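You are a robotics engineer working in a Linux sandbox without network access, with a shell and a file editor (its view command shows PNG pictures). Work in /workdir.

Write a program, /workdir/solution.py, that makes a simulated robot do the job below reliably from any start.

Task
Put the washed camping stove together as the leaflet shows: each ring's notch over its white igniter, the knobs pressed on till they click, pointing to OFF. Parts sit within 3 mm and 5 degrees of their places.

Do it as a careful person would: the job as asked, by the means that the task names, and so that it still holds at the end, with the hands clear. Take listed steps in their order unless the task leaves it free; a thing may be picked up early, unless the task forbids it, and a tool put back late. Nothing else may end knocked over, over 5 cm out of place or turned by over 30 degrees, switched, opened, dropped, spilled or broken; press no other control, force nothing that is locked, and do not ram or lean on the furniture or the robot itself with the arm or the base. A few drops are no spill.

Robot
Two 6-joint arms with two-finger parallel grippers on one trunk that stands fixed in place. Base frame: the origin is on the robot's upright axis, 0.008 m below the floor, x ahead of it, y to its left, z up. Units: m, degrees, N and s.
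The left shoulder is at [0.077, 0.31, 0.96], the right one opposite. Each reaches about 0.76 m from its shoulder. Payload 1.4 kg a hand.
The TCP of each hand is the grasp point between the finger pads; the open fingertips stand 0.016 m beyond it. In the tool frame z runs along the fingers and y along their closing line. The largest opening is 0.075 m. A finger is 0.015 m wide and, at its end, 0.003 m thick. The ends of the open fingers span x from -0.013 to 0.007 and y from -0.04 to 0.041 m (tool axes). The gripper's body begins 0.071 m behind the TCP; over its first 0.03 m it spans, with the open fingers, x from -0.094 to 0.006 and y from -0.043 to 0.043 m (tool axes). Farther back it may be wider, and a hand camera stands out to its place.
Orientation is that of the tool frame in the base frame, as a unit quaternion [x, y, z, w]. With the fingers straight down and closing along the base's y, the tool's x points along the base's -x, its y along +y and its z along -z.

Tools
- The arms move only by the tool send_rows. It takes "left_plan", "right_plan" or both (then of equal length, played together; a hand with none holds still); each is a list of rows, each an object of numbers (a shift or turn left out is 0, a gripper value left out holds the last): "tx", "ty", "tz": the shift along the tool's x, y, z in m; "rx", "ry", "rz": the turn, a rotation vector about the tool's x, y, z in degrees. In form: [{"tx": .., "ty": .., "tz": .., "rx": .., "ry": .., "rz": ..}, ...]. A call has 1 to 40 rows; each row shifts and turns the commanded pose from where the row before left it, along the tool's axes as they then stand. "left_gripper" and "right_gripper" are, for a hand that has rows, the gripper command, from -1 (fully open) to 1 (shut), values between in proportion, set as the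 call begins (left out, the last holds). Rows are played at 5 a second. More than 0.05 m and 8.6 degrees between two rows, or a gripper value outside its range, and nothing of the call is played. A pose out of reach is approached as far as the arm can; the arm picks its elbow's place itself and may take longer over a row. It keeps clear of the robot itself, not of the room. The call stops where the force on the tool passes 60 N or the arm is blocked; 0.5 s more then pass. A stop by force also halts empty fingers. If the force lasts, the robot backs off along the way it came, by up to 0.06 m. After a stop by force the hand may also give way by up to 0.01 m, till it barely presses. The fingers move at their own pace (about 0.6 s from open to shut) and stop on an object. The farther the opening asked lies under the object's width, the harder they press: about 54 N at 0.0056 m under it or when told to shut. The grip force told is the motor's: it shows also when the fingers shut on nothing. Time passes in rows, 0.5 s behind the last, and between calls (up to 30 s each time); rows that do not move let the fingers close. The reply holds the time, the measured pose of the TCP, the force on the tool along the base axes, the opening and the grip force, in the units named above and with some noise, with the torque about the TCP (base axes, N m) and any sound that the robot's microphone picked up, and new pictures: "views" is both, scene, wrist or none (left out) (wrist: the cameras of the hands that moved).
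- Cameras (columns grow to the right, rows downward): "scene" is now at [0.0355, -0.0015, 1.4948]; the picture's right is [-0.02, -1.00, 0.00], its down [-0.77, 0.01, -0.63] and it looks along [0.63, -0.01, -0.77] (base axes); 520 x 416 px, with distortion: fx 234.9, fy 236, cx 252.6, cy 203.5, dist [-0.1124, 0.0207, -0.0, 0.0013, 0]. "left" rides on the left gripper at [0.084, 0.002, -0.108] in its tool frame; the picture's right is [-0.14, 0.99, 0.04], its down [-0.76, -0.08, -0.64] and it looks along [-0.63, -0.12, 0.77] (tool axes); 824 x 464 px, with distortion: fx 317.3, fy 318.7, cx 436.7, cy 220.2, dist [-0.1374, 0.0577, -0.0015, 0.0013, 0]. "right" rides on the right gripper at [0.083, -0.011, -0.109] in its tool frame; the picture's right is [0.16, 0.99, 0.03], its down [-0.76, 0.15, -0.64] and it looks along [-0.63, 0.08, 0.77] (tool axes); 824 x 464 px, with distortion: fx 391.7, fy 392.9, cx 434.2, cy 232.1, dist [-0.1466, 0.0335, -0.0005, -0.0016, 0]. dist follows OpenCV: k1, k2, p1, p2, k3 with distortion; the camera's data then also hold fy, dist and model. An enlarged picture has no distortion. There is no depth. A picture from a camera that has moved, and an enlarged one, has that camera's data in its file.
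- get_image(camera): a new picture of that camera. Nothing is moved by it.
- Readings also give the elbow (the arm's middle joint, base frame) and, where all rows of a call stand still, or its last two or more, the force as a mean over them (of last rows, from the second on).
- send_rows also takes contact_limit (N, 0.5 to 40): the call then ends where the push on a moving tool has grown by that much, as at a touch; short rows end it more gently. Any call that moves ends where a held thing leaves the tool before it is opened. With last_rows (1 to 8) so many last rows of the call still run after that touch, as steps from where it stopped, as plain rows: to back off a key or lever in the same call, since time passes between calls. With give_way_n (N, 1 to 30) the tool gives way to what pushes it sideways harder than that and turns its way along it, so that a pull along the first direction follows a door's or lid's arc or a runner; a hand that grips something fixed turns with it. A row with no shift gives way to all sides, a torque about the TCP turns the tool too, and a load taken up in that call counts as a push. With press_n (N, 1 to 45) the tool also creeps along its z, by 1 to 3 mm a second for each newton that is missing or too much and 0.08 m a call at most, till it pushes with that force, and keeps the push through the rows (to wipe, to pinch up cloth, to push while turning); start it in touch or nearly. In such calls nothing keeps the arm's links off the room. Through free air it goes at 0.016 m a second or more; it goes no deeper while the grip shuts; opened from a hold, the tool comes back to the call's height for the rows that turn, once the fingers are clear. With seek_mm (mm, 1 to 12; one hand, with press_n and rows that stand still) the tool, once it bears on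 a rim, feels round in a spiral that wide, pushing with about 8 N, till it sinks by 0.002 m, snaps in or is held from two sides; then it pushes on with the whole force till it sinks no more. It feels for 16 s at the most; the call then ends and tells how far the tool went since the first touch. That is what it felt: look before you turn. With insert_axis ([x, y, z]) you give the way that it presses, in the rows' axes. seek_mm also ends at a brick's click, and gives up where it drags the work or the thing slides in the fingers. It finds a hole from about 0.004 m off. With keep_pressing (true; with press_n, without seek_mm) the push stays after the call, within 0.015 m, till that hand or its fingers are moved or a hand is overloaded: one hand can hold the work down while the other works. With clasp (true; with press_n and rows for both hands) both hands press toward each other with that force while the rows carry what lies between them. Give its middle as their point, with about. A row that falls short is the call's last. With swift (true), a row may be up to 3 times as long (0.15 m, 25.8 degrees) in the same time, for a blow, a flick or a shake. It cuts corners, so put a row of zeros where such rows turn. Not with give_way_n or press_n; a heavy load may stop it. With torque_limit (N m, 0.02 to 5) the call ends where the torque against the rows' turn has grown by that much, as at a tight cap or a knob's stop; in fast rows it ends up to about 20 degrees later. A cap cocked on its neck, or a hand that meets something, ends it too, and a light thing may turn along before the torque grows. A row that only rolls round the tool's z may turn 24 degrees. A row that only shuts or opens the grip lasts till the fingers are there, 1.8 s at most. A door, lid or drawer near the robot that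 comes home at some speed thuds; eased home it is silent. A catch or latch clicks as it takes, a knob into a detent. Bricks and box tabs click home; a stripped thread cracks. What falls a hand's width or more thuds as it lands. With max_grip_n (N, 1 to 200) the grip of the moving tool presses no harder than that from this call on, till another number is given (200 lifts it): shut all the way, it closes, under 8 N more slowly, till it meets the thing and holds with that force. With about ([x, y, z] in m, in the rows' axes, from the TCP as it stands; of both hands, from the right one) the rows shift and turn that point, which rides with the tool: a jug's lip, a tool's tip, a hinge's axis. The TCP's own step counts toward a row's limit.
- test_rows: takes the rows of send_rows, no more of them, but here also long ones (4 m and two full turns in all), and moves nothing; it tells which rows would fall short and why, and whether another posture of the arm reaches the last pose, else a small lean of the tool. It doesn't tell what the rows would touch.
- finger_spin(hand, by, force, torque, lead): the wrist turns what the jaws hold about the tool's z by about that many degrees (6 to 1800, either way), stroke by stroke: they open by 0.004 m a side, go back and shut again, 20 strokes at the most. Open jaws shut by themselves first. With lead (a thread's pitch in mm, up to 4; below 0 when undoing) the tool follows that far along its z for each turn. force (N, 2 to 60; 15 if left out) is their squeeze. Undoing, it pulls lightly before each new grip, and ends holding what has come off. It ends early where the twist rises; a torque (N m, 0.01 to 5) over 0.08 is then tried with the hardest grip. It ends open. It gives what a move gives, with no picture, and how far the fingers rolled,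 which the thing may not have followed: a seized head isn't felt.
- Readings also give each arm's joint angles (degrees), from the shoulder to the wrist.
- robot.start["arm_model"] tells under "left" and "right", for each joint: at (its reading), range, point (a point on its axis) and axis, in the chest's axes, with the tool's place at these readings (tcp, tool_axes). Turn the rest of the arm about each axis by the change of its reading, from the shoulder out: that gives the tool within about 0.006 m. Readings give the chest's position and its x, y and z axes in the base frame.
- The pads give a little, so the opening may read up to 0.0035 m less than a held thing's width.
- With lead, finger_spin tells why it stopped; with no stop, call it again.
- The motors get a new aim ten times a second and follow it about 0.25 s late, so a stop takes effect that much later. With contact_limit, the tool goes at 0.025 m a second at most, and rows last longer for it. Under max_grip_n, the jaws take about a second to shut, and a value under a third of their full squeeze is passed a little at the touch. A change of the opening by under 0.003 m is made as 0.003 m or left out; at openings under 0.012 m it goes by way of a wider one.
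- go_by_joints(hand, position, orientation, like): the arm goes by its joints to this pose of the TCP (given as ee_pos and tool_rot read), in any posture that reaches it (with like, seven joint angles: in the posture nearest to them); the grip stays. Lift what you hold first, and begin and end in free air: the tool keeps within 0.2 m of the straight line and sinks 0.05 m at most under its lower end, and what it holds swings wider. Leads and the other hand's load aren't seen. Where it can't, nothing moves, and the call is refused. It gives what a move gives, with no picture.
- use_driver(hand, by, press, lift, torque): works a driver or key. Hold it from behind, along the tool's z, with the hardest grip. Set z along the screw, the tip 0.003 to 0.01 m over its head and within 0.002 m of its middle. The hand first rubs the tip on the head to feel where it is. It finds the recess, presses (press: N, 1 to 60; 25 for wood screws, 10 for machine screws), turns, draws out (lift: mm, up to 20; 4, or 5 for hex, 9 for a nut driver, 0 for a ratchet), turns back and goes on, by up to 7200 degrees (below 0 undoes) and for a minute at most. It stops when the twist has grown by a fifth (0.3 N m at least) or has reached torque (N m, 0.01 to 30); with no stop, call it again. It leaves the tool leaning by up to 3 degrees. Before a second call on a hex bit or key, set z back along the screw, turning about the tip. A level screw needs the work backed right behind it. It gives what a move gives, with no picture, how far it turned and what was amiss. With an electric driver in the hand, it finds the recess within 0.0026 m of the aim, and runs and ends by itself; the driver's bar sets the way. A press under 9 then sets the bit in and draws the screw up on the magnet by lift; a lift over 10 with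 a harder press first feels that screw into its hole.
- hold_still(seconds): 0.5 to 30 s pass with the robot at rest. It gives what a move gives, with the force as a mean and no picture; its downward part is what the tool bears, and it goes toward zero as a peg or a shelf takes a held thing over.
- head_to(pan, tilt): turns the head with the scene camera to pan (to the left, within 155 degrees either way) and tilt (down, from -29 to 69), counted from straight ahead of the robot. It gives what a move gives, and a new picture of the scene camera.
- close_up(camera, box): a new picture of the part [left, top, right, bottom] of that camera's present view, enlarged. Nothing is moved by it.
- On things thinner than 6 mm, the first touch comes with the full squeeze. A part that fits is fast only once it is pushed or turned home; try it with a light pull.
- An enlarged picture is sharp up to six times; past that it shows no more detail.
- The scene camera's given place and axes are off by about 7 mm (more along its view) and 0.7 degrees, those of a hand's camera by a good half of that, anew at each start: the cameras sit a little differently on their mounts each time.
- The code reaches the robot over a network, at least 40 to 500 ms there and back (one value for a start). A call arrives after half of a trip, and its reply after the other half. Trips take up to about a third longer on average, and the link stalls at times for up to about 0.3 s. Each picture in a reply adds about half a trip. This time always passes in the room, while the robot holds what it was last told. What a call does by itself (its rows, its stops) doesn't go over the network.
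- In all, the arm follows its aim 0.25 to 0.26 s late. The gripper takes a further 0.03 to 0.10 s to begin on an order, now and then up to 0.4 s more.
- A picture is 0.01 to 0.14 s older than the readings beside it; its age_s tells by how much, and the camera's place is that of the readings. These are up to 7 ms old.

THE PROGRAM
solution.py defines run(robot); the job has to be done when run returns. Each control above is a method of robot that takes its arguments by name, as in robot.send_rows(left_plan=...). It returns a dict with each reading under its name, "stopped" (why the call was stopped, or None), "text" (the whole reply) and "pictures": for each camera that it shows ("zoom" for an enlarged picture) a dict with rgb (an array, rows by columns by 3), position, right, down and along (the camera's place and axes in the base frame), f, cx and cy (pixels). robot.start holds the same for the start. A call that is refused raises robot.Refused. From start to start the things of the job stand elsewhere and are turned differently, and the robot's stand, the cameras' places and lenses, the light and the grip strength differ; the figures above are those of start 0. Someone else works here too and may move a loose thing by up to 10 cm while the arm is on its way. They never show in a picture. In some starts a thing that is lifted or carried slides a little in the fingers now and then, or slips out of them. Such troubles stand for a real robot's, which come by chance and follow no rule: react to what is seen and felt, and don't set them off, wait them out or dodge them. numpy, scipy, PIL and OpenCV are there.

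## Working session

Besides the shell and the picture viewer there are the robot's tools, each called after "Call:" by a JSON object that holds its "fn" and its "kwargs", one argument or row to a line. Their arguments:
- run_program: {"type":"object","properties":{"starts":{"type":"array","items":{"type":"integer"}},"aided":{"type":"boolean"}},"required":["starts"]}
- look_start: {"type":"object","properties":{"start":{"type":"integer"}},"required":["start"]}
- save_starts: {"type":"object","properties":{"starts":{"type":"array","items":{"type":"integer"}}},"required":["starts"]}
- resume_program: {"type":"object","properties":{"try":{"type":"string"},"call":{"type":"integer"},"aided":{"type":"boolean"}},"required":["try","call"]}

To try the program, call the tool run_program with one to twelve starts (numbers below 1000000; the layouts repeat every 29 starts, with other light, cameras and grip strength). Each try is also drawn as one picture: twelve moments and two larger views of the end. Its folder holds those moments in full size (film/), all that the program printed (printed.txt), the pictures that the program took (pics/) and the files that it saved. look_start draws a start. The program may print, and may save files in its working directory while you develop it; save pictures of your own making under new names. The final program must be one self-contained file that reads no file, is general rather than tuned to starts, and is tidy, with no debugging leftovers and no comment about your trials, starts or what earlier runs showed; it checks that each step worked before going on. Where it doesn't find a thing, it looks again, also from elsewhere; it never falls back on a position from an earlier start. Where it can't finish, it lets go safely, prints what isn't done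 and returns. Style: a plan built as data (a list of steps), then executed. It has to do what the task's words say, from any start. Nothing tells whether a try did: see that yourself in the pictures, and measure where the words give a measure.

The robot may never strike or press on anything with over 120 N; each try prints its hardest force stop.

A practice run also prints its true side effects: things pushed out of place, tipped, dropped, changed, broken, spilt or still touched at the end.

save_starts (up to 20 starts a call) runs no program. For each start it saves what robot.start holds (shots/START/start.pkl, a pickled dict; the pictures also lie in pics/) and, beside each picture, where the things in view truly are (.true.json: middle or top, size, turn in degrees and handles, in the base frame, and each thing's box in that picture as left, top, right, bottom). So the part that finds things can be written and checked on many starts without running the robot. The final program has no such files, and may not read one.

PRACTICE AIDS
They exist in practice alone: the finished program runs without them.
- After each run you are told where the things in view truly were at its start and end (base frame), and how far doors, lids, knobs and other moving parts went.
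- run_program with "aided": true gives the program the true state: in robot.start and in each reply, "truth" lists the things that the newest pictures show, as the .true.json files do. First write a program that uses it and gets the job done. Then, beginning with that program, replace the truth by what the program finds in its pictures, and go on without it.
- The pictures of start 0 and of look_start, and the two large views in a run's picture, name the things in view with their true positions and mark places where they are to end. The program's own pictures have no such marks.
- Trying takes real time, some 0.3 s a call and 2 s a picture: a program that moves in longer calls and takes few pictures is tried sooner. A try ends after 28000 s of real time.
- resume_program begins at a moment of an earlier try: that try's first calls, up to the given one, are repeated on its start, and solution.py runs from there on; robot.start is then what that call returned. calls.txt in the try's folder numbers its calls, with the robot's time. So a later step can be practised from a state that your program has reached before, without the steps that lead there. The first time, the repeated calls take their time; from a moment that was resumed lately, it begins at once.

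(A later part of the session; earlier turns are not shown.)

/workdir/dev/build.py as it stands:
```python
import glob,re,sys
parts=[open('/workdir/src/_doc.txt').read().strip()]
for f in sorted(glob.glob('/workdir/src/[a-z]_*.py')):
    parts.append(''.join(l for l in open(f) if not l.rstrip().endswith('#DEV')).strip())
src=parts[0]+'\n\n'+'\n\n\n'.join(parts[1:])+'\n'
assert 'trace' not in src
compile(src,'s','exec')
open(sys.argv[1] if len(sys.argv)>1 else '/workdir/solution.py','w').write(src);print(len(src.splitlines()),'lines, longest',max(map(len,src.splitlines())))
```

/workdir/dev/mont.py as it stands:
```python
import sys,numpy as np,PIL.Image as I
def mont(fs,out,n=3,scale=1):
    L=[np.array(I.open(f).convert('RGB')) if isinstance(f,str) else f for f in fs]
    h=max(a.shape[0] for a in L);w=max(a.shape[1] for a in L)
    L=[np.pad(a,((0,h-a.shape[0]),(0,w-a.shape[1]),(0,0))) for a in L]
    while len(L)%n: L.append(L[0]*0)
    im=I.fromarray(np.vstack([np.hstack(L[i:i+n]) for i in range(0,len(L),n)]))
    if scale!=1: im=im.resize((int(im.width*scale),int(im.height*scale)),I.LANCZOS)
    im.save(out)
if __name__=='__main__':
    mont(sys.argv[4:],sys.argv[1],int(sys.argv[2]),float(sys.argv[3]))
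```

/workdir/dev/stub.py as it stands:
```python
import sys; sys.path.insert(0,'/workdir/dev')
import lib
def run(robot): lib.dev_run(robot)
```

```bash
cd /workdir && cat src/h_survey.py src/i_arm.py
```

```text
# ---------------------------------------------------------------- looking over the table

CONVINCING = 0.62        # the least quality of a fit that is believed
FINE = np.array([2.5, 1.2, 0.8, 0.8]) * MM
NEAR_YAWS = {"ring": range(-6, 7, 2), "cap": [0], "knob": [-10, 0, 10], "support": [-3, 0, 3]}
EVERY_YAW = {"ring": range(0, 360, 2), "cap": [0], "knob": range(0, 360, 10), "support": range(-45, 45, 3)}
# How high the outlines of a part lie that show from above, and how far inside its radius.
OUTLINES = {"support": (4, [-1, 8]), "cap": (7, [-1]), "knob": (5, [-2]), "ring": (22, [0, 8, 15])}


def take_picture(robot, camera, box=None):
    if box is None:
        return View(robot.get_image(camera=camera)["pictures"][camera])
    return View(robot.close_up(camera=camera, box=[int(edge) for edge in box])["pictures"]["zoom"])


def spun(pose, degrees):
    return pose @ upright((0, 0, 0), np.asarray(degrees) * DEG)


class Look:
    """What a camera sees from one place: a whole picture, and enlarged ones as they are needed."""

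    def __init__(self, camera):
        self.camera = camera
        self.whole = camera.picture()
        self.tiles, self.details = [], []

    def enlarged(self, pixel, zoom):
        size = np.round(self.whole.size / zoom)
        corner = np.round(np.clip(pixel - size / 2, 0, self.whole.size - size))
        return self.camera.picture(np.r_[corner, corner + size])

    @property
    def views(self):
        return [self.whole, *self.tiles]

    def best_view(self, point):
        """The tile that has the point farthest from its border, else the whole picture."""
        def room(view):
            pixel = view.project(point)
            return 20 if view is self.whole else min(*pixel, *(view.size - pixel))
        return max(self.views, key=room)

    def detail(self, point, radius):
        """A picture that shows a ball round the point as sharply as is of use."""
        for view in self.details:
            if view.holds(view.project(point), radius / view.pixel_size(point)):
                return view
        pixel = self.whole.pixel_size(point)
        zoom = min(self.whole.size[1] * pixel / (2 * radius), pixel / (0.1 * MM), 6)
        if zoom < 1.3:
            return self.whole
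        self.details.append(self.enlarged(self.whole.project(point), zoom))
        return self.details[-1]


class Head:
    """The scene camera."""

    def __init__(self, robot):
        self.robot, self.aim = robot, None
        self.tilt_error, self.eye = np.eye(4), None

    def picture(self, box=None):
        view = take_picture(self.robot, "scene", box)
        view.pose = view.told @ self.tilt_error
        return view

    def look(self, aim, height):
        """A look with three tiles along the band of the table that the arms can reach."""
        if aim != self.aim:
            self.robot.head_to(pan=aim[0], tilt=aim[1])
            self.aim = aim
        look = Look(self)
        row = look.whole.project(apply(upright((0, 0, height), aim[0] * DEG), (0.52, 0, 0)))[1]
        look.tiles = [look.enlarged((column, row), 2.7) for column in np.linspace(0, look.whole.size[0], 3)]
        return look


def find_stove(look, height):
    """The world with just the stove in it, if the head's look shows it."""
    spread, found = [0.02] * 3 + [0.02, 0.02, 0.1], []
    for pose, scale in stove_guesses(look.views, height):
        for sizes in itertools.permutations(RING_RADIUS):
            result = fit(look.tiles, shape_of("stove", sizes, scale), pose, spread, np.array([6, 4, 2, 2]) * MM)
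            found.append((result.share * (result.count > 120), World(result.pose, scale, sizes)))
        if max(share for share, _ in found) > 0.8:
            break
    share, world = max(found, key=lambda pair: pair[0], default=(0, None))
    trace("found", share, world and world.sizes, result)  #DEV
    if share < 0.6:
        return None
    views = [look.detail(world.on_stove(x, 0, 0)[:3, 3], 0.17) for x in (-120, 120)]
    world.stove = fit(views, world.shape(), world.stove, spread, np.array([3, 2, 1]) * MM).pose
    return world


def follow_stove(look, world):
    """Keep up with the stove if it has slid over the table; tells whether the head's look shows it."""
    def fit_from(pose):
        return fit(look.tiles, world.shape(), pose, [0.02, 0.02, 1e-5, 1e-5, 1e-5, 0.1],
                   np.array([6, 4, 2, 2]) * MM, world.screens())

    best = fit_from(world.stove)
    if best.share < 0.75:
        fits = [fit_from(pose) for pose, _ in stove_guesses(look.views, world.stove[2, 3])]
        best = max(fits + [best], key=lambda result: result.count)
    trace("follow", best, offset(world.stove, best.pose))  #DEV
    if best.share > 0.5 and distance(world.stove, best.pose) > 1.2 * MM:
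        world.move_stove(best.pose)
    return best.share > 0.5


def likely_places(views, world, part):
    """Where edges of any colour follow the part's outline, on the table and on the stove; then its seats."""
    height, insets = OUTLINES[part.kind]
    for floor in (world.table, world.stove[2, 3]):
        top = TopView(views, floor + height * world.mm)
        grain, scores = top.grain(), []
        reach = int(1.6 * part.radius * world.mm / top.CELL)
        cells = np.dstack(np.indices([2 * reach + 1] * 2)) - reach
        squares = (abs(cells @ rotation(UP * yaw * DEG)[:2, :2]).max(2) for yaw in range(0, 90, 4))
        for radii in squares if part.kind == "support" else [norm(cells, axis=2)]:
            weights = sum(np.exp(-((radii * top.CELL / world.mm - part.radius + inset) / 1.5) ** 2) for inset in insets)
            pattern = (np.dstack(np.gradient(radii)) @ [1, 1j]) ** 2 * weights / weights.sum()
            scores.append(correlate(grain, pattern.astype(np.complex64), "same", "fft").real)
        points = top.peaks(top.blurred(np.max(scores, 0), 3 * MM), 0.03, 0.18, 24)
        places = [upright([*point[:2], world.floor(point)]) for point in points]
        yield from [place for place in places if abs(place[2, 3] - floor) < 0.01 and world.is_free(place)][:8]
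    yield from (world.seat(part.kind, bay) for bay in world.empty_bays(part.kind))


def notch_bearing(view, ring, pose, mm, screens):
    """How many degrees round from a ring's -y its plain top face looks cut."""
    rims = np.vstack([level(circle(ring.radius - inset, 360), RING_TOP) for inset in (3.2, 4.2, 5.2)])
    points = apply(spun(pose, -90), rims * mm)
    colours = sample(view.rgb, view.project(points).reshape(3, 360, 2)).astype(float)
    usual = median_filter(colours, (1, 61, 1), mode="wrap")
    odd = np.minimum(norm(colours - usual, axis=2) / (norm(usual, axis=2) + 30), 0.2)
    odd *= in_sight(points, view.eye, screens).reshape(3, 360)
    return wrapped(uniform_filter1d(odd.mean(0), round(NOTCH / (ring.radius - 4.2) / DEG), mode="wrap").argmax(), 360)


def best_of(fits):
    return max(fits, key=lambda result: result.quality, default=Fit(np.eye(4)))


def examine(world, view, part, guess, reach, yaws=NEAR_YAWS, rise=0.0, tilt=0.0, screens=()):
    """The best fit of a part that may be off a guess by some reach, rise and tilt, and turned by any of the yaws."""
    shape, screens = world.shape(part), [*screens, *world.screens(part)]
    step = max(reach / 6, 1.3 * view.pixel_size(guess[:3, 3]))
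    spread = [5 * MM] * 2 + [rise + 0.3 * MM] + [tilt + 0.2 * DEG] * 2 + [1e-5 if part.kind == "cap" else 10 * DEG]

    def fit_from(pose):
        return fit([view], shape, pose, spread, FINE[part.kind == "ring":], screens, about=pose)

    tilts = frame(rotation(grid(tilt, 2 * step / (part.radius * world.mm), np.eye(3)[:2])))
    poses = (spun(guess, yaws[part.kind])[:, None] @ tilts).reshape(-1, 4, 4)
    moves = (shifts(reach, step)[:, None] @ shifts(rise, step, [UP])).reshape(-1, 4, 4)
    best = best_of(fit_from(pose) for _, pose in match(view, shape, poses, moves, step / 2.6, screens, keep=2)[:5])
    if part.kind == "ring" and best.quality > 0.4:
        bearing = notch_bearing(view, part, best.pose, world.mm, screens)
        if abs(bearing) > 7:
            turned = best_of(map(fit_from, spun(best.pose, [bearing - 2, bearing + 2])))
            trace("notch", bearing, best, turned)  #DEV
            best = turned if turned.quality > best.quality - 0.05 else best
    return best


def examine_held(world, view, part, fingers, lead):
    """The fit of a part in the fingers; one that has slid or swivelled there must be better by some lead."""
    shape, screens = world.shape(part), [fingers, *world.screens(part)]
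    pads = fingers[1] @ frame(origin=(0, 0, 0.01))

    def fit_from(pose):
        return fit([view], shape, pose, [1 * MM, 0.5 * MM, 1 * MM, 1 * DEG, 3 * DEG, 1 * DEG], FINE, screens, pads)

    unmoved = fit_from(part.pose)
    if unmoved.quality + lead > 0.95:
        return unmoved
    swivels = pads @ frame(rotation(grid(40 * DEG, 2 * DEG, np.eye(3)[1:2]))) @ inv(pads) @ part.pose
    matches = match(view, shape, swivels, shifts(12 * MM, 1.5 * MM, pads[:3, [0, 2]].T), 0.6 * MM, screens)
    nearby = sorted(matches, key=lambda pair: 2.5 * distance(part.pose, pair[1]) - pair[0])
    fits = [fit_from(pose) for _, pose in nearby[:6] + matches[:3]]
    better = [result for result in fits if result.quality > unmoved.quality + lead and result.count > unmoved.count]
    return max(better, key=lambda result: result.quality - 2.5 * distance(part.pose, result.pose), default=unmoved)


def find_parts(look, world, wanted, screens=()):
    """Move those of the wanted parts that a look shows into the world, the plainest kinds first."""
    for part in sorted(wanted, key=lambda part: list(OUTLINES).index(part.kind)):
        for place in likely_places(look.views, world, part):
            result = examine(world, look.detail(place[:3, 3], 1.9 * part.radius * world.mm), part, place, 10 * MM,
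                             EVERY_YAW, screens=screens)
            trace("lead", str(part), place[:3, 3], result)  #DEV
            if result.quality > CONVINCING:
                part.pose = result.pose
                wanted.remove(part)
                world.parts.append(part)
                break
# ---------------------------------------------------------------- an arm

WIDEST = 0.075
FINGERTIPS = np.array([0, 0, 0.015])
BEARING = 8 * MM         # a tool that stays this far above its command is held up by more than friction


class Setback(Exception):
    """A step did not work out; the job looks again and has another go."""


class Arm:
    def __init__(self, robot, name):
        self.robot, self.name, self.side = robot, name, SIDES[name]
        self.calibration = Calibration(self.side)
        self.play = 0.0                  # of the shoulder's gear
        self.load = self.hold = None     # the part in the hand, and its pose in the tool frame
        self.weight = 0.0                # of that part
        self.sounds = []
        self.reading = self.command = self.read_pose(robot.start)
        self.told_mount = self.mount = inv(self.reading) @ View(robot.start["pictures"][name]).told
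        self.rest = tool_pose((0.145, self.side * 0.535, 1.02), self.side * 70 * DEG, 0)
        self.note(robot.start)

    def read_pose(self, reply):
        return frame(Rotation.from_quat(reply[f"{self.name}_tool_rot"]).as_matrix(), reply[f"{self.name}_ee_pos"])

    def note(self, reply):
        self.track(self.read_pose(reply))
        self.width = reply[f"{self.name}_width"]
        self.force = np.array(reply[f"{self.name}_ft_force"])
        self.sounds += re.findall(r"\w+", str(reply.get("heard") or ""))

    def track(self, reading):
        before, after = Posture(self.side, np.array([self.reading, reading])).angles[:, 0]
        self.play = np.clip(self.play + before - after, -BACKLASH, BACKLASH)
        self.calibration.fade(reading)
        self.reading = reading

    @property
    def bent(self):
        """The reading, moved by what the motors can't feel: the play of the shoulder and the flex of the links."""
        swing = Posture(self.side, self.reading).error_terms()[0]
        return nudged(self.reading, self.play * swing - FLEX * offset(self.reading, self.command))

    @property
    def pose(self):
        return self.calibration.true_pose(self.bent)

    def leeway(self, poses):
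        """How far the joints stay from their limits, both as they truly stand and as they are read."""
        return np.minimum(*Posture(self.side, np.array([poses, self.calibration.reading_for(poses)])).leeway)

    def send(self, commands, opening=None, pace=0.03, pause=0):
        """Lead the commanded pose through the given ones, by at most `pace` a row."""
        rows = []
        for command in commands:
            step = offset(self.command, command)
            count = 1 + int(max(norm(step[:3]) / pace, norm(step[3:]) / (8 * DEG)))
            for _ in range(count):
                shift, turn = step.reshape(2, 3) / count @ self.command[:3, :3]
                rows.append(dict(zip(("tx", "ty", "tz", "rx", "ry", "rz"), [*shift.tolist(), *(turn / DEG).tolist()])))
                self.command = nudged(self.command, step / count)
        rows += [{}] * pause
        fingers = {} if opening is None else {f"{self.name}_gripper": float(max(1 - 2 * opening / WIDEST, -1))}
        for first in range(0, len(rows), 40):
            reply = self.robot.send_rows(**{f"{self.name}_plan": rows[first:first + 40]}, **fingers)
            self.note(reply)
            trace("send", self, len(rows), fingers, reply)  #DEV
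            if reply["stopped"]:
                self.command = self.reading
                raise Setback(f"the {self.name} arm {reply['stopped']}")
        return reply

    def carrying(self, readings, relief=0.0):
        """The commands that hold the tool at these readings under the weight of its load, less a relief."""
        if not self.load:
            return readings
        return Posture(self.side, readings).straining((self.weight - relief) * UP, self.hold[:3, 3])

    @property
    def lag(self):
        """How far the tool stays above the place where its command would hold it in free air."""
        return (self.carrying(self.reading) - self.command)[2, 3]

    def weigh(self, trust):
        """Correct the weight of a freely hanging load by how far the arm sags."""
        if self.load:
            give = (self.carrying(self.reading) - self.carrying(self.reading, 1.0))[2, 3]
            usual = WEIGHT[self.load.kind]
            self.weight = np.clip(self.weight - trust * self.lag / give, 0.3 * usual, 2.3 * usual)

    def follow(self, path, opening=None, pace=0.03):
        self.send(self.carrying(self.calibration.reading_for(np.array(path))), opening, pace, pause=1)

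    def rise(self, height):
        self.follow([self.pose, raised(self.pose, height)], pace=0.01)

    def settle(self, goal, tolerance, tries=8):
        """Work the soft joints toward a pose till the tool is over it; its height matters less."""
        for _ in range(tries):
            miss = offset(self.pose, goal)
            if norm(miss[:2]) < tolerance and abs(miss[2]) < 3 * MM and norm(miss[3:]) < 0.8 * DEG:
                break
            if distance(self.carrying(self.reading), self.command) > 0.04:
                raise Setback(f"something holds the {self.name} hand back")
            miss[2] = max(miss[2], -8 * MM) * (abs(miss[2]) > 2 * MM)
            self.send([nudged(self.command, miss)], pace=0.008)
            self.weigh(0.2)

    def lower(self, goal, stride):
        """Go down to a pose in strides, till the tool is there or bears on something; returns the height left."""
        miss = goal[:3, 3] - self.pose[:3, 3]
        for _ in range(20):
            if miss[2] > -0.8 * MM or self.lag > 2 * BEARING:
                break
            self.send([frame(origin=[*miss[:2], np.clip(miss[2], -stride, -2 * MM)]) @ self.command], pace=0.008)
            before, miss = miss, goal[:3, 3] - self.pose[:3, 3]
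            trace("down", offset(goal, self.pose), self.lag)  #DEV
            if miss[2] - before[2] < 0.7 * MM and (self.lag > BEARING or self.force[2] > 4):
                break
        return -miss[2]

    def pushing(self, force, reading):
        return Posture(self.side, reading).straining(force, FINGERTIPS)

    def press(self, force):
        """Push straight down on whatever the tool bears on; with no force, just relax."""
        self.send([self.pushing(-force * UP, self.reading)], pace=0.02)

    def rub(self, goal):
        """Circle over a pose with the load barely bearing, so that a part which rests on a rim drops in."""
        middle = frame(origin=(goal - self.pose)[:3, 3] * [1, 1, 0]) @ self.carrying(self.reading, 1.0)
        spiral = np.tile(level(circle(1, 8), 0), (3, 1)) * np.linspace(3 * MM, 7 * MM, 24)[:, None]
        self.send([middle, *frame(origin=spiral) @ middle, middle], pace=0.008)

    def drag(self, way):
        """Slide what the fingers hold along the table, pulling only as hard as it takes."""
        start, force, come = self.reading, 3.0, 0.0
        for _ in range(30):
            if come > norm(way) or force > 25:
                break
            self.send([self.pushing(force * unit(way), frame(origin=come * unit(way)) @ start)], pace=0.008)
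            before, come = come, (self.reading - start)[:3, 3] @ unit(way)
            force += np.clip(1 - (come - before) / (3 * MM), -1, 1) * 1.5
            trace("drag", force, come)  #DEV
        self.press(0)

    def set_fingers(self, opening):
        return self.send([], opening, pause=1)

    def picture(self, box=None):
        view = take_picture(self.robot, self.name, box)
        self.track(view.told @ inv(self.told_mount))
        view.pose = self.pose @ self.mount
        return view

    def fingers(self):
        return finger_shape(round(self.width, 3)), self.pose

    def find_fingers(self):
        """Learn how the camera sits on its bracket from where it sees the open fingers."""
        view, (shape, tool) = self.picture(), self.fingers()
        _, start = match(view, shape, [tool], shifts(12 * MM, 1.5 * MM, view.pose[:3, :2].T), 1.5 * MM)[0]
        result = fit([view], shape, tool, [4 * MM] * 3 + [0.003] * 3, np.array([4, 3, 2, 1, 1]) * MM,
                     about=view.pose, start=start)
        trace("fingers", self.name, result, offset(self.mount, inv(result.pose) @ view.pose))  #DEV
        if result.share > 0.6:
            self.mount = inv(result.pose) @ view.pose
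        return result.share > 0.6
```

```bash
cd /workdir && python dev/build.py && head -c 600 solution.py
```

```text
1857 lines, longest 126
"""Puts a camping stove together: burner rings, caps, pan supports and knobs, in the leaflet's order.

Things are found by laying edge models of them on the cameras' pictures. The stove doubles as the
landmark against which each arm's errors are learnt. PLAN, at the end, lists the steps; run()
keeps taking the first one that the latest look at the table shows as not done.
"""

import functools
import itertools
import re
from dataclasses import dataclass, field, replace

import cv2
import numpy as np
from scipy.ndimage import maximum_filter1d, median_filter, uniform_filter1d
from scipy.signal i
```

Call:
{"fn": "run_program", "kwargs": {
  "starts": [15]
}}

```text
start 15: the program ran to its end; ended at 788 s after 710 calls; force stops 0; side effects: none; picture: runs/034_start15/film.png
truly, at the start (base frame, m): medium burner ring middle [0.355, -0.284, 0.743], turned 77.0 degrees; medium burner cap middle [0.395, 0.226, 0.736], turned -172.0 degrees; pan support middle [0.463, 0.536, 0.753], turned 117.0 degrees; small burner ring middle [0.421, -0.394, 0.743], turned 123.0 degrees; small burner cap middle [0.339, -0.073, 0.736], turned -86.0 degrees; pan support middle [0.674, 0.5, 0.753], turned -21.0 degrees; large burner ring middle [0.417, 0.296, 0.743], turned -96.0 degrees; large burner cap middle [0.377, 0.044, 0.736], turned -114.0 degrees; pan support middle [0.611, -0.231, 0.753], turned 174.0 degrees; stove knob middle [0.405, 0.146, 0.743], turned -26.0 degrees; stove knob middle [0.326, -0.156, 0.743], turned -132.0 degrees; stove knob middle [0.355, -0.019, 0.743], turned -75.0 degrees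; camping stove middle [0.581, 0.112, 0.769], turned -95.0 degrees
truly, at the end (base frame, m): medium burner ring middle [0.619, 0.267, 0.798], turned -95.0 degrees; medium burner cap middle [0.62, 0.267, 0.811], turned 152.0 degrees; pan support middle [0.62, 0.268, 0.807], turned 85.0 degrees; small burner ring middle [0.605, 0.11, 0.798], turned -95.0 degrees; small burner cap middle [0.605, 0.11, 0.811], turned -15.0 degrees; pan support middle [0.604, 0.11, 0.807], turned -5.0 degrees; large burner ring middle [0.59, -0.049, 0.798], turned -97.0 degrees; large burner cap middle [0.589, -0.05, 0.811], turned -120.0 degrees; pan support middle [0.589, -0.049, 0.807], turned 175.0 degrees; stove knob middle [0.497, 0.279, 0.805], turned -95.0 degrees; stove knob middle [0.467, -0.037, 0.805], turned -95.0 degrees; stove knob middle [0.482, 0.121, 0.805], turned -95.0 degrees
The stove is put together.
```

View /workdir/runs/034_start15/film.png

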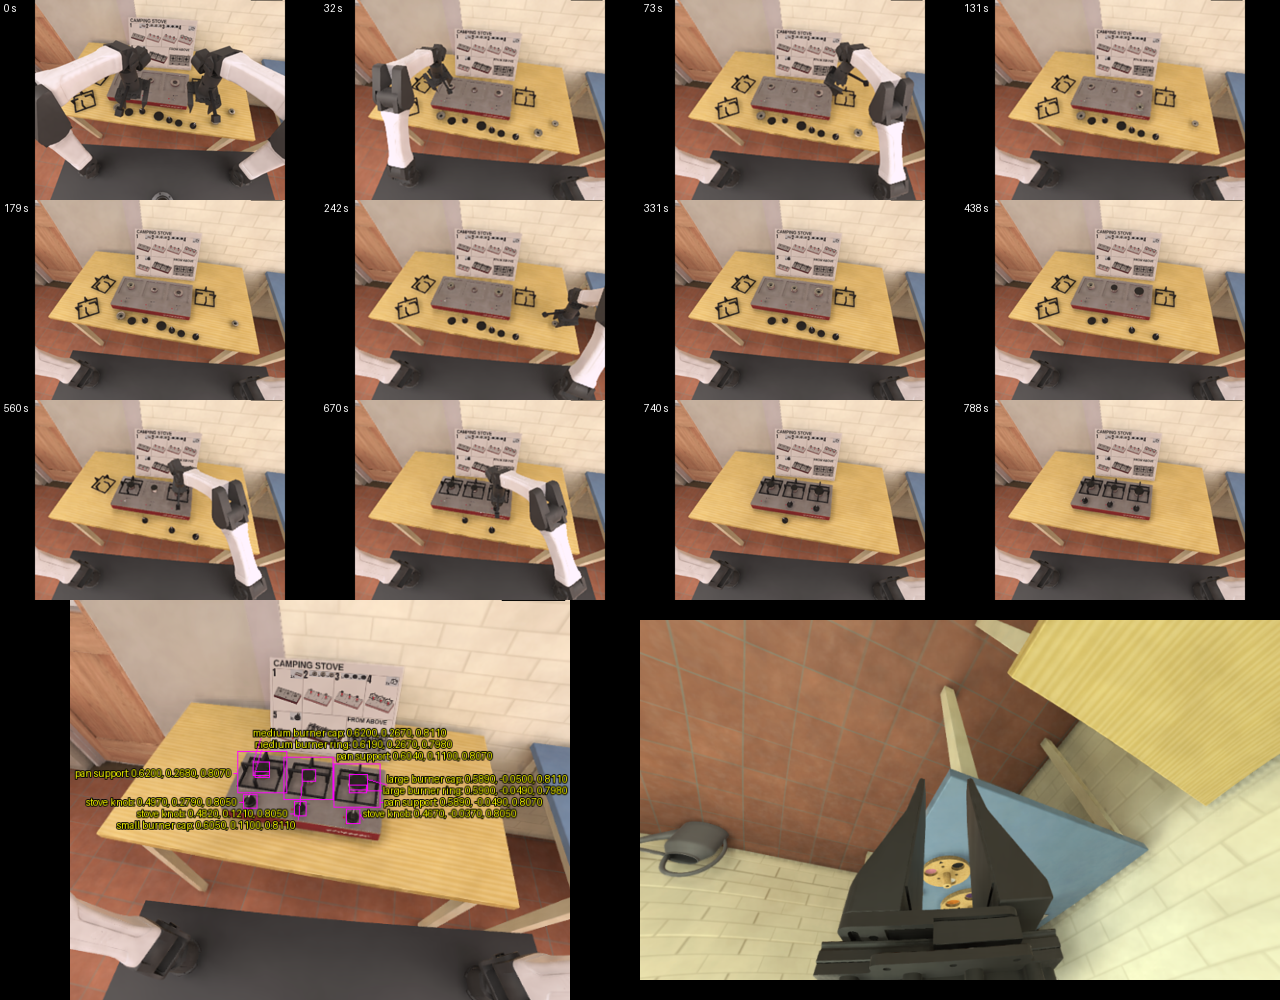

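```bash
cd /workdir && cp solution.py dev/fallback_034.py && cp dev/stub.py solution.py && cat dev/lib.py && df -h /workdir | tail -1
```

```text
import os;os.environ.setdefault("OPENBLAS_NUM_THREADS","1")
import glob,pickle,time,sys,os
sys.path.insert(0,'/workdir/dev')
for _f in sorted(glob.glob('/workdir/src/[a-z]_*.py')): exec(compile(open(_f).read(),_f,'exec'))
from mont import mont
np.set_printoptions(precision=2,suppress=True,linewidth=170)
def show(d): return np.r_[d[:3]*1000,d[3:]/DEG].round(2)
def overlay(view,items,k=1,screens=(),im=None):
    if im is None: im=cv2.resize(view.rgb,None,fx=k,fy=k,interpolation=cv2.INTER_CUBIC).copy()
    for shape,pose,*col in items:
        p,r=visible_edges(shape,pose,view.eye,[s for s in screens if s[0] is not shape])
        a=view.project(apply(pose,p-r*.3));b=view.project(apply(pose,p+r*.3))
        for u,v in zip(a,b):
            if abs(np.r_[u,v]).max()<3000: cv2.line(im,tuple(((u+.5)*k*16-8).astype(int)),tuple(((v+.5)*k*16-8).astype(int)),col[0] if col else (0,255,0),1,cv2.LINE_AA,4)
    return im
def true_stove(things):
    t=[t for t in things if 'stove'==t['name'].split()[-1]]
    if not t: return None,None
    t=t[0];s=max(t['size'][:2])/.48;z=t['centre'][2]-t['size'][2]/2
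    return upright([*t['centre'][:2],z],t['yaw']*DEG)@frame(origin=np.array([0,-.011,.0582])*s),s
import json,PIL.Image
def load_pic(f):
    p=json.load(open(f[:-4]+'.json'));p={k:(np.array(v) if isinstance(v,list) else v) for k,v in p.items()};p['rgb']=np.array(PIL.Image.open(f).convert('RGB'));return p
def true_parts(things):
    return [Part(t['name'].split()[-1],t['name'].split()[0] if 'burner' in t['name'] else '',upright([*t['centre'][:2],t['foot_top_z'][0]],t['yaw']*DEG)) for t in things if t['name'].split()[-1] in KINDS]
exec(compile(open('/workdir/dev/harness.py').read(),'/workdir/dev/harness.py','exec'))
/dev/vda        252G  9.1G   73G  12% /
```

Call:
{"fn": "run_program", "kwargs": {
  "starts": [5,0,3,17,16,18,19,20],
  "aided": true
}}

```text
start 5: the program ran to its end; ended at 1496 s after 1070 calls; force stops 0; side effects: none; picture: runs/035_start5/film.png
truly, at the start (base frame, m): medium burner ring middle [0.535, -0.291, 0.754], turned 179.0 degrees; medium burner cap middle [0.352, 0.496, 0.746], turned -176.0 degrees; pan support middle [0.499, 0.655, 0.764], turned 12.0 degrees; small burner ring middle [0.405, 0.064, 0.754], turned -39.0 degrees; small burner cap middle [0.41, -0.002, 0.746], turned 77.0 degrees; pan support middle [0.663, 0.691, 0.764], turned -166.0 degrees; large burner ring middle [0.462, -0.154, 0.754], turned 1.0 degrees; large burner cap middle [0.411, 0.179, 0.746], turned 142.0 degrees; pan support middle [0.709, -0.172, 0.764], turned -6.0 degrees; stove knob middle [0.514, 0.525, 0.754], turned -23.0 degrees; stove knob middle [0.368, 0.391, 0.754], turned -2.0 degrees; stove knob middle [0.446, -0.067, 0.754], turned -168.0 degrees; camping stove middle [0.596, 0.221, 0.781], turned -76.0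 degrees
truly, at the end (base frame, m): medium burner ring middle [0.579, 0.389, 0.812], turned -77.0 degrees; medium burner cap middle [0.579, 0.389, 0.825], turned -130.0 degrees; pan support middle [0.619, 0.228, 0.821], turned 14.0 degrees; small burner ring middle [0.621, 0.227, 0.812], turned -76.0 degrees; small burner cap middle [0.622, 0.227, 0.825], turned 75.0 degrees; pan support middle [0.579, 0.389, 0.821], turned -166.0 degrees; large burner ring middle [0.66, 0.064, 0.812], turned -80.0 degrees; large burner cap middle [0.659, 0.063, 0.825], turned 55.0 degrees; pan support middle [0.66, 0.064, 0.821], turned 14.0 degrees; stove knob middle [0.454, 0.358, 0.819], turned -76.0 degrees; stove knob middle [0.495, 0.196, 0.819], turned -76.0 degrees; stove knob middle [0.535, 0.033, 0.819], turned -75.0 degrees
The stove is put together.
cpu 97

start 0: the program ran to its end; ended at 1251 s after 1129 calls; force stops 0; side effects: none; picture: runs/035_start0/film.png
truly, at the start (base frame, m): medium burner ring middle [0.492, 0.27, 0.76], turned -93.0 degrees; medium burner cap middle [0.449, 0.019, 0.753], turned -111.0 degrees; pan support middle [0.608, 0.555, 0.769], turned -28.0 degrees; small burner ring middle [0.549, -0.299, 0.76], turned -165.0 degrees; small burner cap middle [0.405, -0.358, 0.753], turned 18.0 degrees; pan support middle [0.744, 0.464, 0.769], turned 139.0 degrees; large burner ring middle [0.487, -0.423, 0.76], turned 15.0 degrees; large burner cap middle [0.452, 0.11, 0.753], turned -72.0 degrees; pan support middle [0.696, -0.331, 0.769], turned 121.0 degrees; stove knob middle [0.492, 0.177, 0.76], turned 113.0 degrees; stove knob middle [0.391, -0.196, 0.76], turned -54.0 degrees; stove knob middle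 [0.42, -0.095, 0.76], turned -20.0 degrees; camping stove middle [0.653, 0.065, 0.784], turned -98.0 degrees
truly, at the end (base frame, m): medium burner ring middle [0.696, 0.209, 0.812], turned -98.0 degrees; medium burner cap middle [0.449, 0.019, 0.753], turned -111.0 degrees; pan support middle [0.608, 0.555, 0.769], turned -28.0 degrees; small burner ring middle [0.676, 0.062, 0.812], turned -93.0 degrees; small burner cap middle [0.676, 0.061, 0.823], turned 96.0 degrees; pan support middle [0.744, 0.464, 0.769], turned 139.0 degrees; large burner ring middle [0.654, -0.087, 0.812], turned -98.0 degrees; large burner cap middle [0.452, 0.11, 0.753], turned -72.0 degrees; pan support middle [0.696, -0.331, 0.769], turned 121.0 degrees; stove knob middle [0.492, 0.177, 0.76], turned 113.0 degrees; stove knob middle [0.391, -0.196, 0.76], turned -54.0 degrees; stove knob middle [0.42, -0.095, 0.76], turned -20.0 degrees
Not done: seat the rings with their notches over the igniters; put the caps on the rings; set the pan supports into the wells; press the knobs on, pointing to OFF
cpu 255

start 3: the program ran to its end; ended at 1458 s after 1508 calls; force stops 0; side effects: cs body was pushed out of place; picture: runs/035_start3/film.png
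truly, at the start (base frame, m): medium burner ring middle [0.496, 0.155, 0.744], turned -15.0 degrees; medium burner cap middle [0.449, 0.216, 0.737], turned 50.0 degrees; pan support middle [0.458, 0.541, 0.755], turned -141.0 degrees; small burner ring middle [0.67, -0.283, 0.744], turned 129.0 degrees; small burner cap middle [0.514, 0.049, 0.737], turned -139.0 degrees; pan support middle [0.658, 0.594, 0.755], turned -80.0 degrees; large burner ring middle [0.535, -0.145, 0.744], turned -57.0 degrees; large burner cap middle [0.494, -0.033, 0.737], turned -71.0 degrees; pan support middle [0.738, -0.108, 0.755], turned 65.0 degrees; stove knob middle [0.442, 0.322, 0.744], turned -29.0 degrees; stove knob middle [0.628, -0.219, 0.744], turned 53.0 degrees; stove knob middle [0.46, 0.062, 0.744], turned 136.0 degrees
truly, at the end (base frame, m): medium burner ring middle [0.804, 0.345, 0.801], turned -148.0 degrees; medium burner cap middle [0.804, 0.346, 0.814], turned -54.0 degrees; pan support middle [0.667, 0.259, 0.81], turned 122.0 degrees; small burner ring middle [0.667, 0.259, 0.801], turned -148.0 degrees; small burner cap middle [0.666, 0.259, 0.82], turned 137.0 degrees; pan support middle [0.805, 0.347, 0.81], turned -148.0 degrees; large burner ring middle [0.528, 0.172, 0.801], turned -145.0 degrees; large burner cap middle [0.529, 0.173, 0.814], turned -159.0 degrees; pan support middle [0.528, 0.172, 0.81], turned -58.0 degrees; stove knob middle [0.738, 0.453, 0.808], turned -148.0 degrees; stove knob middle [0.461, 0.279, 0.808], turned -147.0 degrees; stove knob middle [0.599, 0.366, 0.808], turned -148.0 degrees
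Not done: press the knobs on, pointing to OFF
cpu 108

start 17: the program ran to its end; ended at 969 s after 820 calls; force stops 0; side effects: none; picture: runs/035_start17/film.png
truly, at the start (base frame, m): medium burner ring middle [0.6, -0.283, 0.761], turned -89.0 degrees; medium burner cap middle [0.442, -0.065, 0.754], turned -120.0 degrees; pan support middle [0.398, 0.511, 0.77], turned -39.0 degrees; small burner ring middle [0.373, 0.352, 0.761], turned 95.0 degrees; small burner cap middle [0.544, -0.199, 0.754], turned -28.0 degrees; pan support middle [0.689, 0.501, 0.77], turned 15.0 degrees; large burner ring middle [0.419, 0.026, 0.761], turned -158.0 degrees; large burner cap middle [0.405, 0.263, 0.754], turned 24.0 degrees; pan support middle [0.761, -0.16, 0.77], turned 59.0 degrees; stove knob middle [0.45, -0.319, 0.761], turned 143.0 degrees; stove knob middle [0.419, 0.1, 0.761], turned -65.0 degrees; stove knob middle [0.405, 0.165, 0.761], turned -102.0 degrees; camping stove middle [0.596, 0.157, 0.784], turned -84.0 degrees
truly, at the end (base frame, m): medium burner ring middle [0.603, 0.303, 0.811], turned -85.0 degrees; medium burner cap middle [0.603, 0.303, 0.822], turned -100.0 degrees; pan support middle [0.602, 0.303, 0.819], turned -84.0 degrees; small burner ring middle [0.617, 0.159, 0.811], turned -84.0 degrees; small burner cap middle [0.618, 0.159, 0.822], turned 37.0 degrees; pan support middle [0.618, 0.158, 0.819], turned 6.0 degrees; large burner ring middle [0.632, 0.015, 0.811], turned -83.0 degrees; large burner cap middle [0.631, 0.015, 0.822], turned -60.0 degrees; pan support middle [0.631, 0.014, 0.819], turned 96.0 degrees; stove knob middle [0.52, 0.003, 0.817], turned -85.0 degrees; stove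 knob middle [0.505, 0.147, 0.817], turned -85.0 degrees; stove knob middle [0.491, 0.292, 0.817], turned -84.0 degrees
The stove is put together.
cpu 62

start 16: the program ran to its end; ended at 828 s after 724 calls; force stops 0; side effects: none; picture: runs/035_start16/film.png
truly, at the start (base frame, m): medium burner ring middle [0.355, -0.175, 0.751], turned -64.0 degrees; medium burner cap middle [0.31, 0.215, 0.744], turned 51.0 degrees; pan support middle [0.318, 0.528, 0.762], turned -160.0 degrees; small burner ring middle [0.317, 0.396, 0.751], turned 136.0 degrees; small burner cap middle [0.314, 0.046, 0.744], turned 114.0 degrees; pan support middle [0.498, 0.593, 0.762], turned 1.0 degrees; large burner ring middle [0.536, -0.208, 0.751], turned 80.0 degrees; large burner cap middle [0.458, -0.303, 0.744], turned -67.0 degrees; pan support middle [0.736, -0.274, 0.762], turned 9.0 degrees; stove knob middle [0.365, -0.022, 0.751], turned 28.0 degrees; stove knob middle [0.304, 0.15, 0.751], turned -134.0 degrees; stove knob middle [0.611, -0.407, 0.751], turned -85.0 degrees; camping stove middle [0.524, 0.114, 0.778], turned -81.0 degrees
truly, at the end (base frame, m): medium burner ring middle [0.523, 0.281, 0.809], turned -81.0 degrees; medium burner cap middle [0.523, 0.281, 0.822], turned 15.0 degrees; pan support middle [0.547, 0.117, 0.817], turned 99.0 degrees; small burner ring middle [0.548, 0.118, 0.809], turned -82.0 degrees; small burner cap middle [0.547, 0.118, 0.822], turned 78.0 degrees; pan support middle [0.522, 0.281, 0.817], turned 9.0 degrees; large burner ring middle [0.574, -0.045, 0.809], turned -81.0 degrees; large burner cap middle [0.575, -0.045, 0.822], turned 16.0 degrees; pan support middle [0.574,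 -0.045, 0.817], turned 9.0 degrees; stove knob middle [0.422, 0.098, 0.815], turned -81.0 degrees; stove knob middle [0.397, 0.261, 0.815], turned -81.0 degrees; stove knob middle [0.447, -0.065, 0.815], turned -82.0 degrees
The stove is put together.
cpu 54

start 18: the program ran to its end; ended at 1077 s after 838 calls; force stops 0; side effects: none; picture: runs/035_start18/film.png
truly, at the start (base frame, m): medium burner ring middle [0.534, -0.309, 0.76], turned -155.0 degrees; medium burner cap middle [0.342, 0.188, 0.753], turned -84.0 degrees; pan support middle [0.415, 0.482, 0.77], turned 23.0 degrees; small burner ring middle [0.347, 0.06, 0.76], turned 51.0 degrees; small burner cap middle [0.386, -0.035, 0.753], turned 128.0 degrees; pan support middle [0.685, 0.44, 0.77], turned -104.0 degrees; large burner ring middle [0.394, -0.116, 0.76], turned -172.0 degrees; large burner cap middle [0.423, -0.261, 0.753], turned 113.0 degrees; pan support middle [0.657, -0.308, 0.77], turned 24.0 degrees; stove knob middle [0.365, 0.293, 0.76], turned 153.0 degrees; stove knob middle [0.502, -0.423, 0.76], turned -51.0 degrees; stove knob middle [0.352, -0.171, 0.76], turned -168.0 degrees; camping stove middle [0.563, 0.081, 0.785], turned -87.0 degrees
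truly, at the end (base frame, m): medium burner ring middle [0.578, 0.239, 0.815], turned -87.0 degrees; medium burner cap middle [0.578, 0.239, 0.827], turned -6.0 degrees; pan support middle [0.577, 0.24, 0.823], turned 3.0 degrees; small burner ring middle [0.586, 0.083, 0.815], turned -87.0 degrees; small burner cap middle [0.586, 0.083, 0.827], turned 86.0 degrees; pan support middle [0.585, 0.082, 0.823], turned -87.0 degrees; large burner ring middle [0.596, -0.074, 0.815], turned -87.0 degrees; large burner cap middle [0.595, -0.074, 0.827], turned -169.0 degrees; pan support middle [0.596, -0.073, 0.823], turned 4.0 degrees; stove knob middle [0.456, 0.232, 0.821], turned -86.0 degrees; stove knob middle [0.475, -0.081, 0.821], turned -86.0 degrees; stove knob middle [0.465, 0.075, 0.821], turned -87.0 degrees
The stove is put together.
cpu 61

start 19: the program ran to its end; ended at 834 s after 726 calls; force stops 0; side effects: none; picture: runs/035_start19/film.png
truly, at the start (base frame, m): medium burner ring middle [0.399, -0.139, 0.761], turned 172.0 degrees; medium burner cap middle [0.371, 0.257, 0.754], turned 107.0 degrees; pan support middle [0.464, 0.495, 0.771], turned 174.0 degrees; small burner ring middle [0.421, -0.334, 0.761], turned -93.0 degrees; small burner cap middle [0.411, -0.267, 0.754], turned 152.0 degrees; pan support middle [0.692, 0.445, 0.771], turned 164.0 degrees; large burner ring middle [0.344, -0.431, 0.761], turned 3.0 degrees; large burner cap middle [0.39, 0.134, 0.754], turned 36.0 degrees; pan support middle [0.54, -0.347, 0.771], turned -168.0 degrees; stove knob middle [0.54, 0.344, 0.761], turned 51.0 degrees; stove knob middle [0.391, 0.013, 0.761], turned -133.0 degrees; stove knob middle [0.469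, -0.472, 0.761], turned -16.0 degrees
truly, at the end (base frame, m): medium burner ring middle [0.616, 0.213, 0.815], turned -92.0 degrees; medium burner cap middle [0.617, 0.212, 0.827], turned 45.0 degrees; pan support middle [0.617, 0.213, 0.823], turned 178.0 degrees; small burner ring middle [0.612, 0.057, 0.815], turned -92.0 degrees; small burner cap middle [0.612, 0.057, 0.827], turned -166.0 degrees; pan support middle [0.61, 0.057, 0.823], turned 178.0 degrees; large burner ring middle [0.605, -0.098, 0.815], turned -92.0 degrees; large burner cap middle [0.605, -0.097, 0.827], turned 19.0 degrees; pan support middle [0.605, -0.098, 0.823], turned 178.0 degrees; stove knob middle [0.497, 0.217, 0.821], turned -93.0 degrees; stove knob middle [0.491, 0.062, 0.821], turned -92.0 degrees; stove knob middle [0.485, -0.093, 0.821], turned -92.0 degrees
The stove is put together.
cpu 55

start 20: the program ran to its end; ended at 750 s after 671 calls; force stops 0; side effects: none; picture: runs/035_start20/film.png
truly, at the start (base frame, m): medium burner ring middle [0.349, -0.444, 0.762], turned -10.0 degrees; medium burner cap middle [0.274, -0.281, 0.755], turned 24.0 degrees; pan support middle [0.503, 0.373, 0.772], turned -167.0 degrees; small burner ring middle [0.354, -0.381, 0.762], turned 16.0 degrees; small burner cap middle [0.38, 0.207, 0.755], turned -146.0 degrees; pan support middle [0.75, 0.405, 0.772], turned 170.0 degrees; large burner ring middle [0.498, -0.471, 0.762], turned 175.0 degrees; large burner cap middle [0.349, -0.084, 0.755], turned -116.0 degrees; pan support middle [0.626, -0.399, 0.772], turned -77.0 degrees; stove knob middle [0.626, 0.324, 0.762], turned -44.0 degrees; stove knob middle [0.383, 0.129, 0.762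], turned -37.0 degrees; stove knob middle [0.522, -0.312, 0.762], turned 15.0 degrees; camping stove middle [0.561, -0.012, 0.788], turned -101.0 degrees
truly, at the end (base frame, m): medium burner ring middle [0.295, -0.244, 0.768], turned 63.0 degrees; medium burner cap middle [0.274, -0.281, 0.755], turned 24.0 degrees; pan support middle [0.503, 0.373, 0.772], turned -167.0 degrees; small burner ring middle [0.354, -0.381, 0.762], turned 16.0 degrees; small burner cap middle [0.38, 0.207, 0.755], turned -146.0 degrees; pan support middle [0.75, 0.405, 0.772], turned 170.0 degrees; large burner ring middle [0.498, -0.471, 0.762], turned 175.0 degrees; large burner cap middle [0.349, -0.084, 0.755], turned -116.0 degrees; pan support middle [0.626, -0.399, 0.772], turned -77.0 degrees; stove knob middle [0.626, 0.324, 0.762], turned -44.0 degrees; stove knob middle [0.383, 0.129, 0.762], turned -37.0 degrees; stove knob middle [0.522, -0.312, 0.762], turned 15.0 degrees
Not done: seat the rings with their notches over the igniters; put the caps on the rings; set the pan supports into the wells; press the knobs on, pointing to OFF
cpu 241
```

```bash
cd /workdir && cat dev/tr.sh dev/sg.sh; dev/tr.sh 035 "^[0-9]+ (SETBACK|seek)" 130 | awk '{c[$0]++} 1' | head -120
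```

```text
#!/bin/bash
# usage: tr.sh runglob pattern
for d in /workdir/runs/$1*; do echo "== $(basename $d)"; grep -E "${2:-^[0-9]+ (leg|seated|SETBACK|seek|press|notch|scale|Trace)}" $d/trace.txt | cut -c1-${3:-170}; done
#!/bin/bash
# sg.sh run from to [exclude regex] [width]
awk -v a=$2 -v b=$3 '$1>=a && $1<=b' /workdir/runs/$1/trace.txt | grep -vE "${4:-  [.:] |still|surprise|down|follow|missing \[\]}" | cut -c1-${5:-140}
== 035_start0
134 SETBACK the medium ring is not where it was
351 seek (2.7 -0.6 2.4 -1.0 -2.0 -0.0)
438 seek (2.7 -0.8 1.9 -0.7 -2.0 -0.0)
491 seek (2.7 -0.7 2.9 -1.4 -1.9 -0.4)
509 seek (2.8 -0.3 2.9 -1.1 -2.9 0.1)
531 seek (4.6 0.5 7.4 -1.0 -2.3 0.5)
537 SETBACK the small cap does not go into its place
682 SETBACK not in sight: small ring
827 SETBACK not in sight: small ring
971 SETBACK not in sight: small ring
1112 SETBACK not in sight: small ring
== 035_start16
502 seek (-1.0 0.6 3.3 1.3 -0.7 0.2)
== 035_start17
594 seek (-1.4 0.0 2.8 1.0 -1.2 0.1)
747 SETBACK the knob is not where it was
== 035_start18
335 SETBACK the left arm stopped in row 4 (left hand): the held thing left the tool; the commanded pose is now the measured one
394 SETBACK the small cap is not where it was
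527 seek (-0.2 0.9 4.0 1.0 -1.5 0.1)
550 seek (0.4 0.5 4.5 1.1 -0.9 -0.1)
570 seek (-0.6 0.0 2.6 1.2 -0.8 -0.1)
576 SETBACK the support does not go into its place
629 seek (0.2 1.1 1.1 -0.3 -0.6 0.4)
== 035_start19
449 seek (0.0 -1.6 2.1 -0.3 -1.6 -0.0)
466 seek (-0.2 -0.3 2.9 0.3 -0.5 0.0)
523 SETBACK the knob is not where it was
== 035_start20
69 SETBACK the right arm stopped in row 21 (right hand): the held thing left the tool; the commanded pose is now the measured one
210 SETBACK not in sight: medium ring
358 SETBACK not in sight: medium ring
503 SETBACK not in sight: medium ring
654 SETBACK not in sight: medium ring
== 035_start3
552 SETBACK the left arm stopped in row 5 (left hand): the held thing left the tool; the commanded pose is now the measured one
675 seek (2.7 -0.0 2.9 0.1 -1.2 0.5)
718 seek (1.9 0.2 3.5 0.0 -1.7 0.5)
819 SETBACK the fingers have not closed squarely on the support
839 SETBACK the fingers have not closed squarely on the support
1071 SETBACK the knob is not where it was
1135 SETBACK the left arm stopped in row 2 (left hand): the arm was blocked; the commanded pose is now the measured one
1157 SETBACK the knob is not where it was
1172 SETBACK something holds the left hand back
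1202 SETBACK something holds the right hand back
1257 SETBACK something holds the left hand back
1276 SETBACK the stove is not in sight
1280 SETBACK the stove is not in sight
1284 SETBACK the stove is not in sight
1288 SETBACK the stove is not in sight
1292 SETBACK the stove is not in sight
1296 SETBACK the stove is not in sight
1300 SETBACK the stove is not in sight
1304 SETBACK the stove is not in sight
1308 SETBACK the stove is not in sight
1312 SETBACK the stove is not in sight
1316 SETBACK the stove is not in sight
1320 SETBACK the stove is not in sight
1324 SETBACK the stove is not in sight
1328 SETBACK the stove is not in sight
1332 SETBACK the stove is not in sight
1336 SETBACK the stove is not in sight
1340 SETBACK the stove is not in sight
1344 SETBACK the stove is not in sight
1348 SETBACK the stove is not in sight
1352 SETBACK the stove is not in sight
1356 SETBACK the stove is not in sight
1360 SETBACK the stove is not in sight
1364 SETBACK the stove is not in sight
1368 SETBACK the stove is not in sight
1372 SETBACK the stove is not in sight
1376 SETBACK the stove is not in sight
1380 SETBACK the stove is not in sight
1384 SETBACK the stove is not in sight
1388 SETBACK the stove is not in sight
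1392 SETBACK the stove is not in sight
1396 SETBACK the stove is not in sight
1400 SETBACK the stove is not in sight
1404 SETBACK the stove is not in sight
1408 SETBACK the stove is not in sight
1412 SETBACK the stove is not in sight
1416 SETBACK the stove is not in sight
1420 SETBACK the stove is not in sight
1424 SETBACK the stove is not in sight
1428 SETBACK the stove is not in sight
1432 SETBACK the stove is not in sight
1436 SETBACK the stove is not in sight
1440 SETBACK the stove is not in sight
1444 SETBACK the stove is not in sight
1448 SETBACK the stove is not in sight
1452 SETBACK the stove is not in sight
1456 SETBACK the stove is not in sight
1460 SETBACK the stove is not in sight
1464 SETBACK the stove is not in sight
1468 SETBACK the stove is not in sight
1472 SETBACK the stove is not in sight
1476 SETBACK the stove is not in sight
1480 SETBACK the stove is not in sight
1484 SETBACK the stove is not in sight
1488 SETBACK the stove is not in sight
1492 SETBACK the stove is not in sight
1496 SETBACK the stove is not in sight
1500 SETBACK the stove is not in sight
1504 SETBACK the stove is not in sight
1508 SETBACK the stove is not in sight
== 035_start5
170 seek (0.5 2.1 1.7 0.5 -0.6 0.5)
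408 seek (2.4 -0.6 2.4 -0.5 -2.5 0.4)
469 seek (0.9 2.1 3.3 -0.1 -2.0 0.3)
511 SETBACK the left hand's camera does not make out the stove
531 SETBACK the support is not where it was
573 SETBACK the support has slid too far in the fingers
609 SETBACK something holds the right hand back
701 seek (4.7 1.1 6.2 1.0 -3.4 -0.3)
717 seek (2.1 3.4 6.7 2.0 -1.7 -0.1)
741 seek (0.2 0.5 12.7 0.2 -1.0 0.3)
745 SETBACK the support does not go into its place
797 SETBACK the support has slid too far in the fingers
846 SETBACK the support has slid too far in the fingers
```

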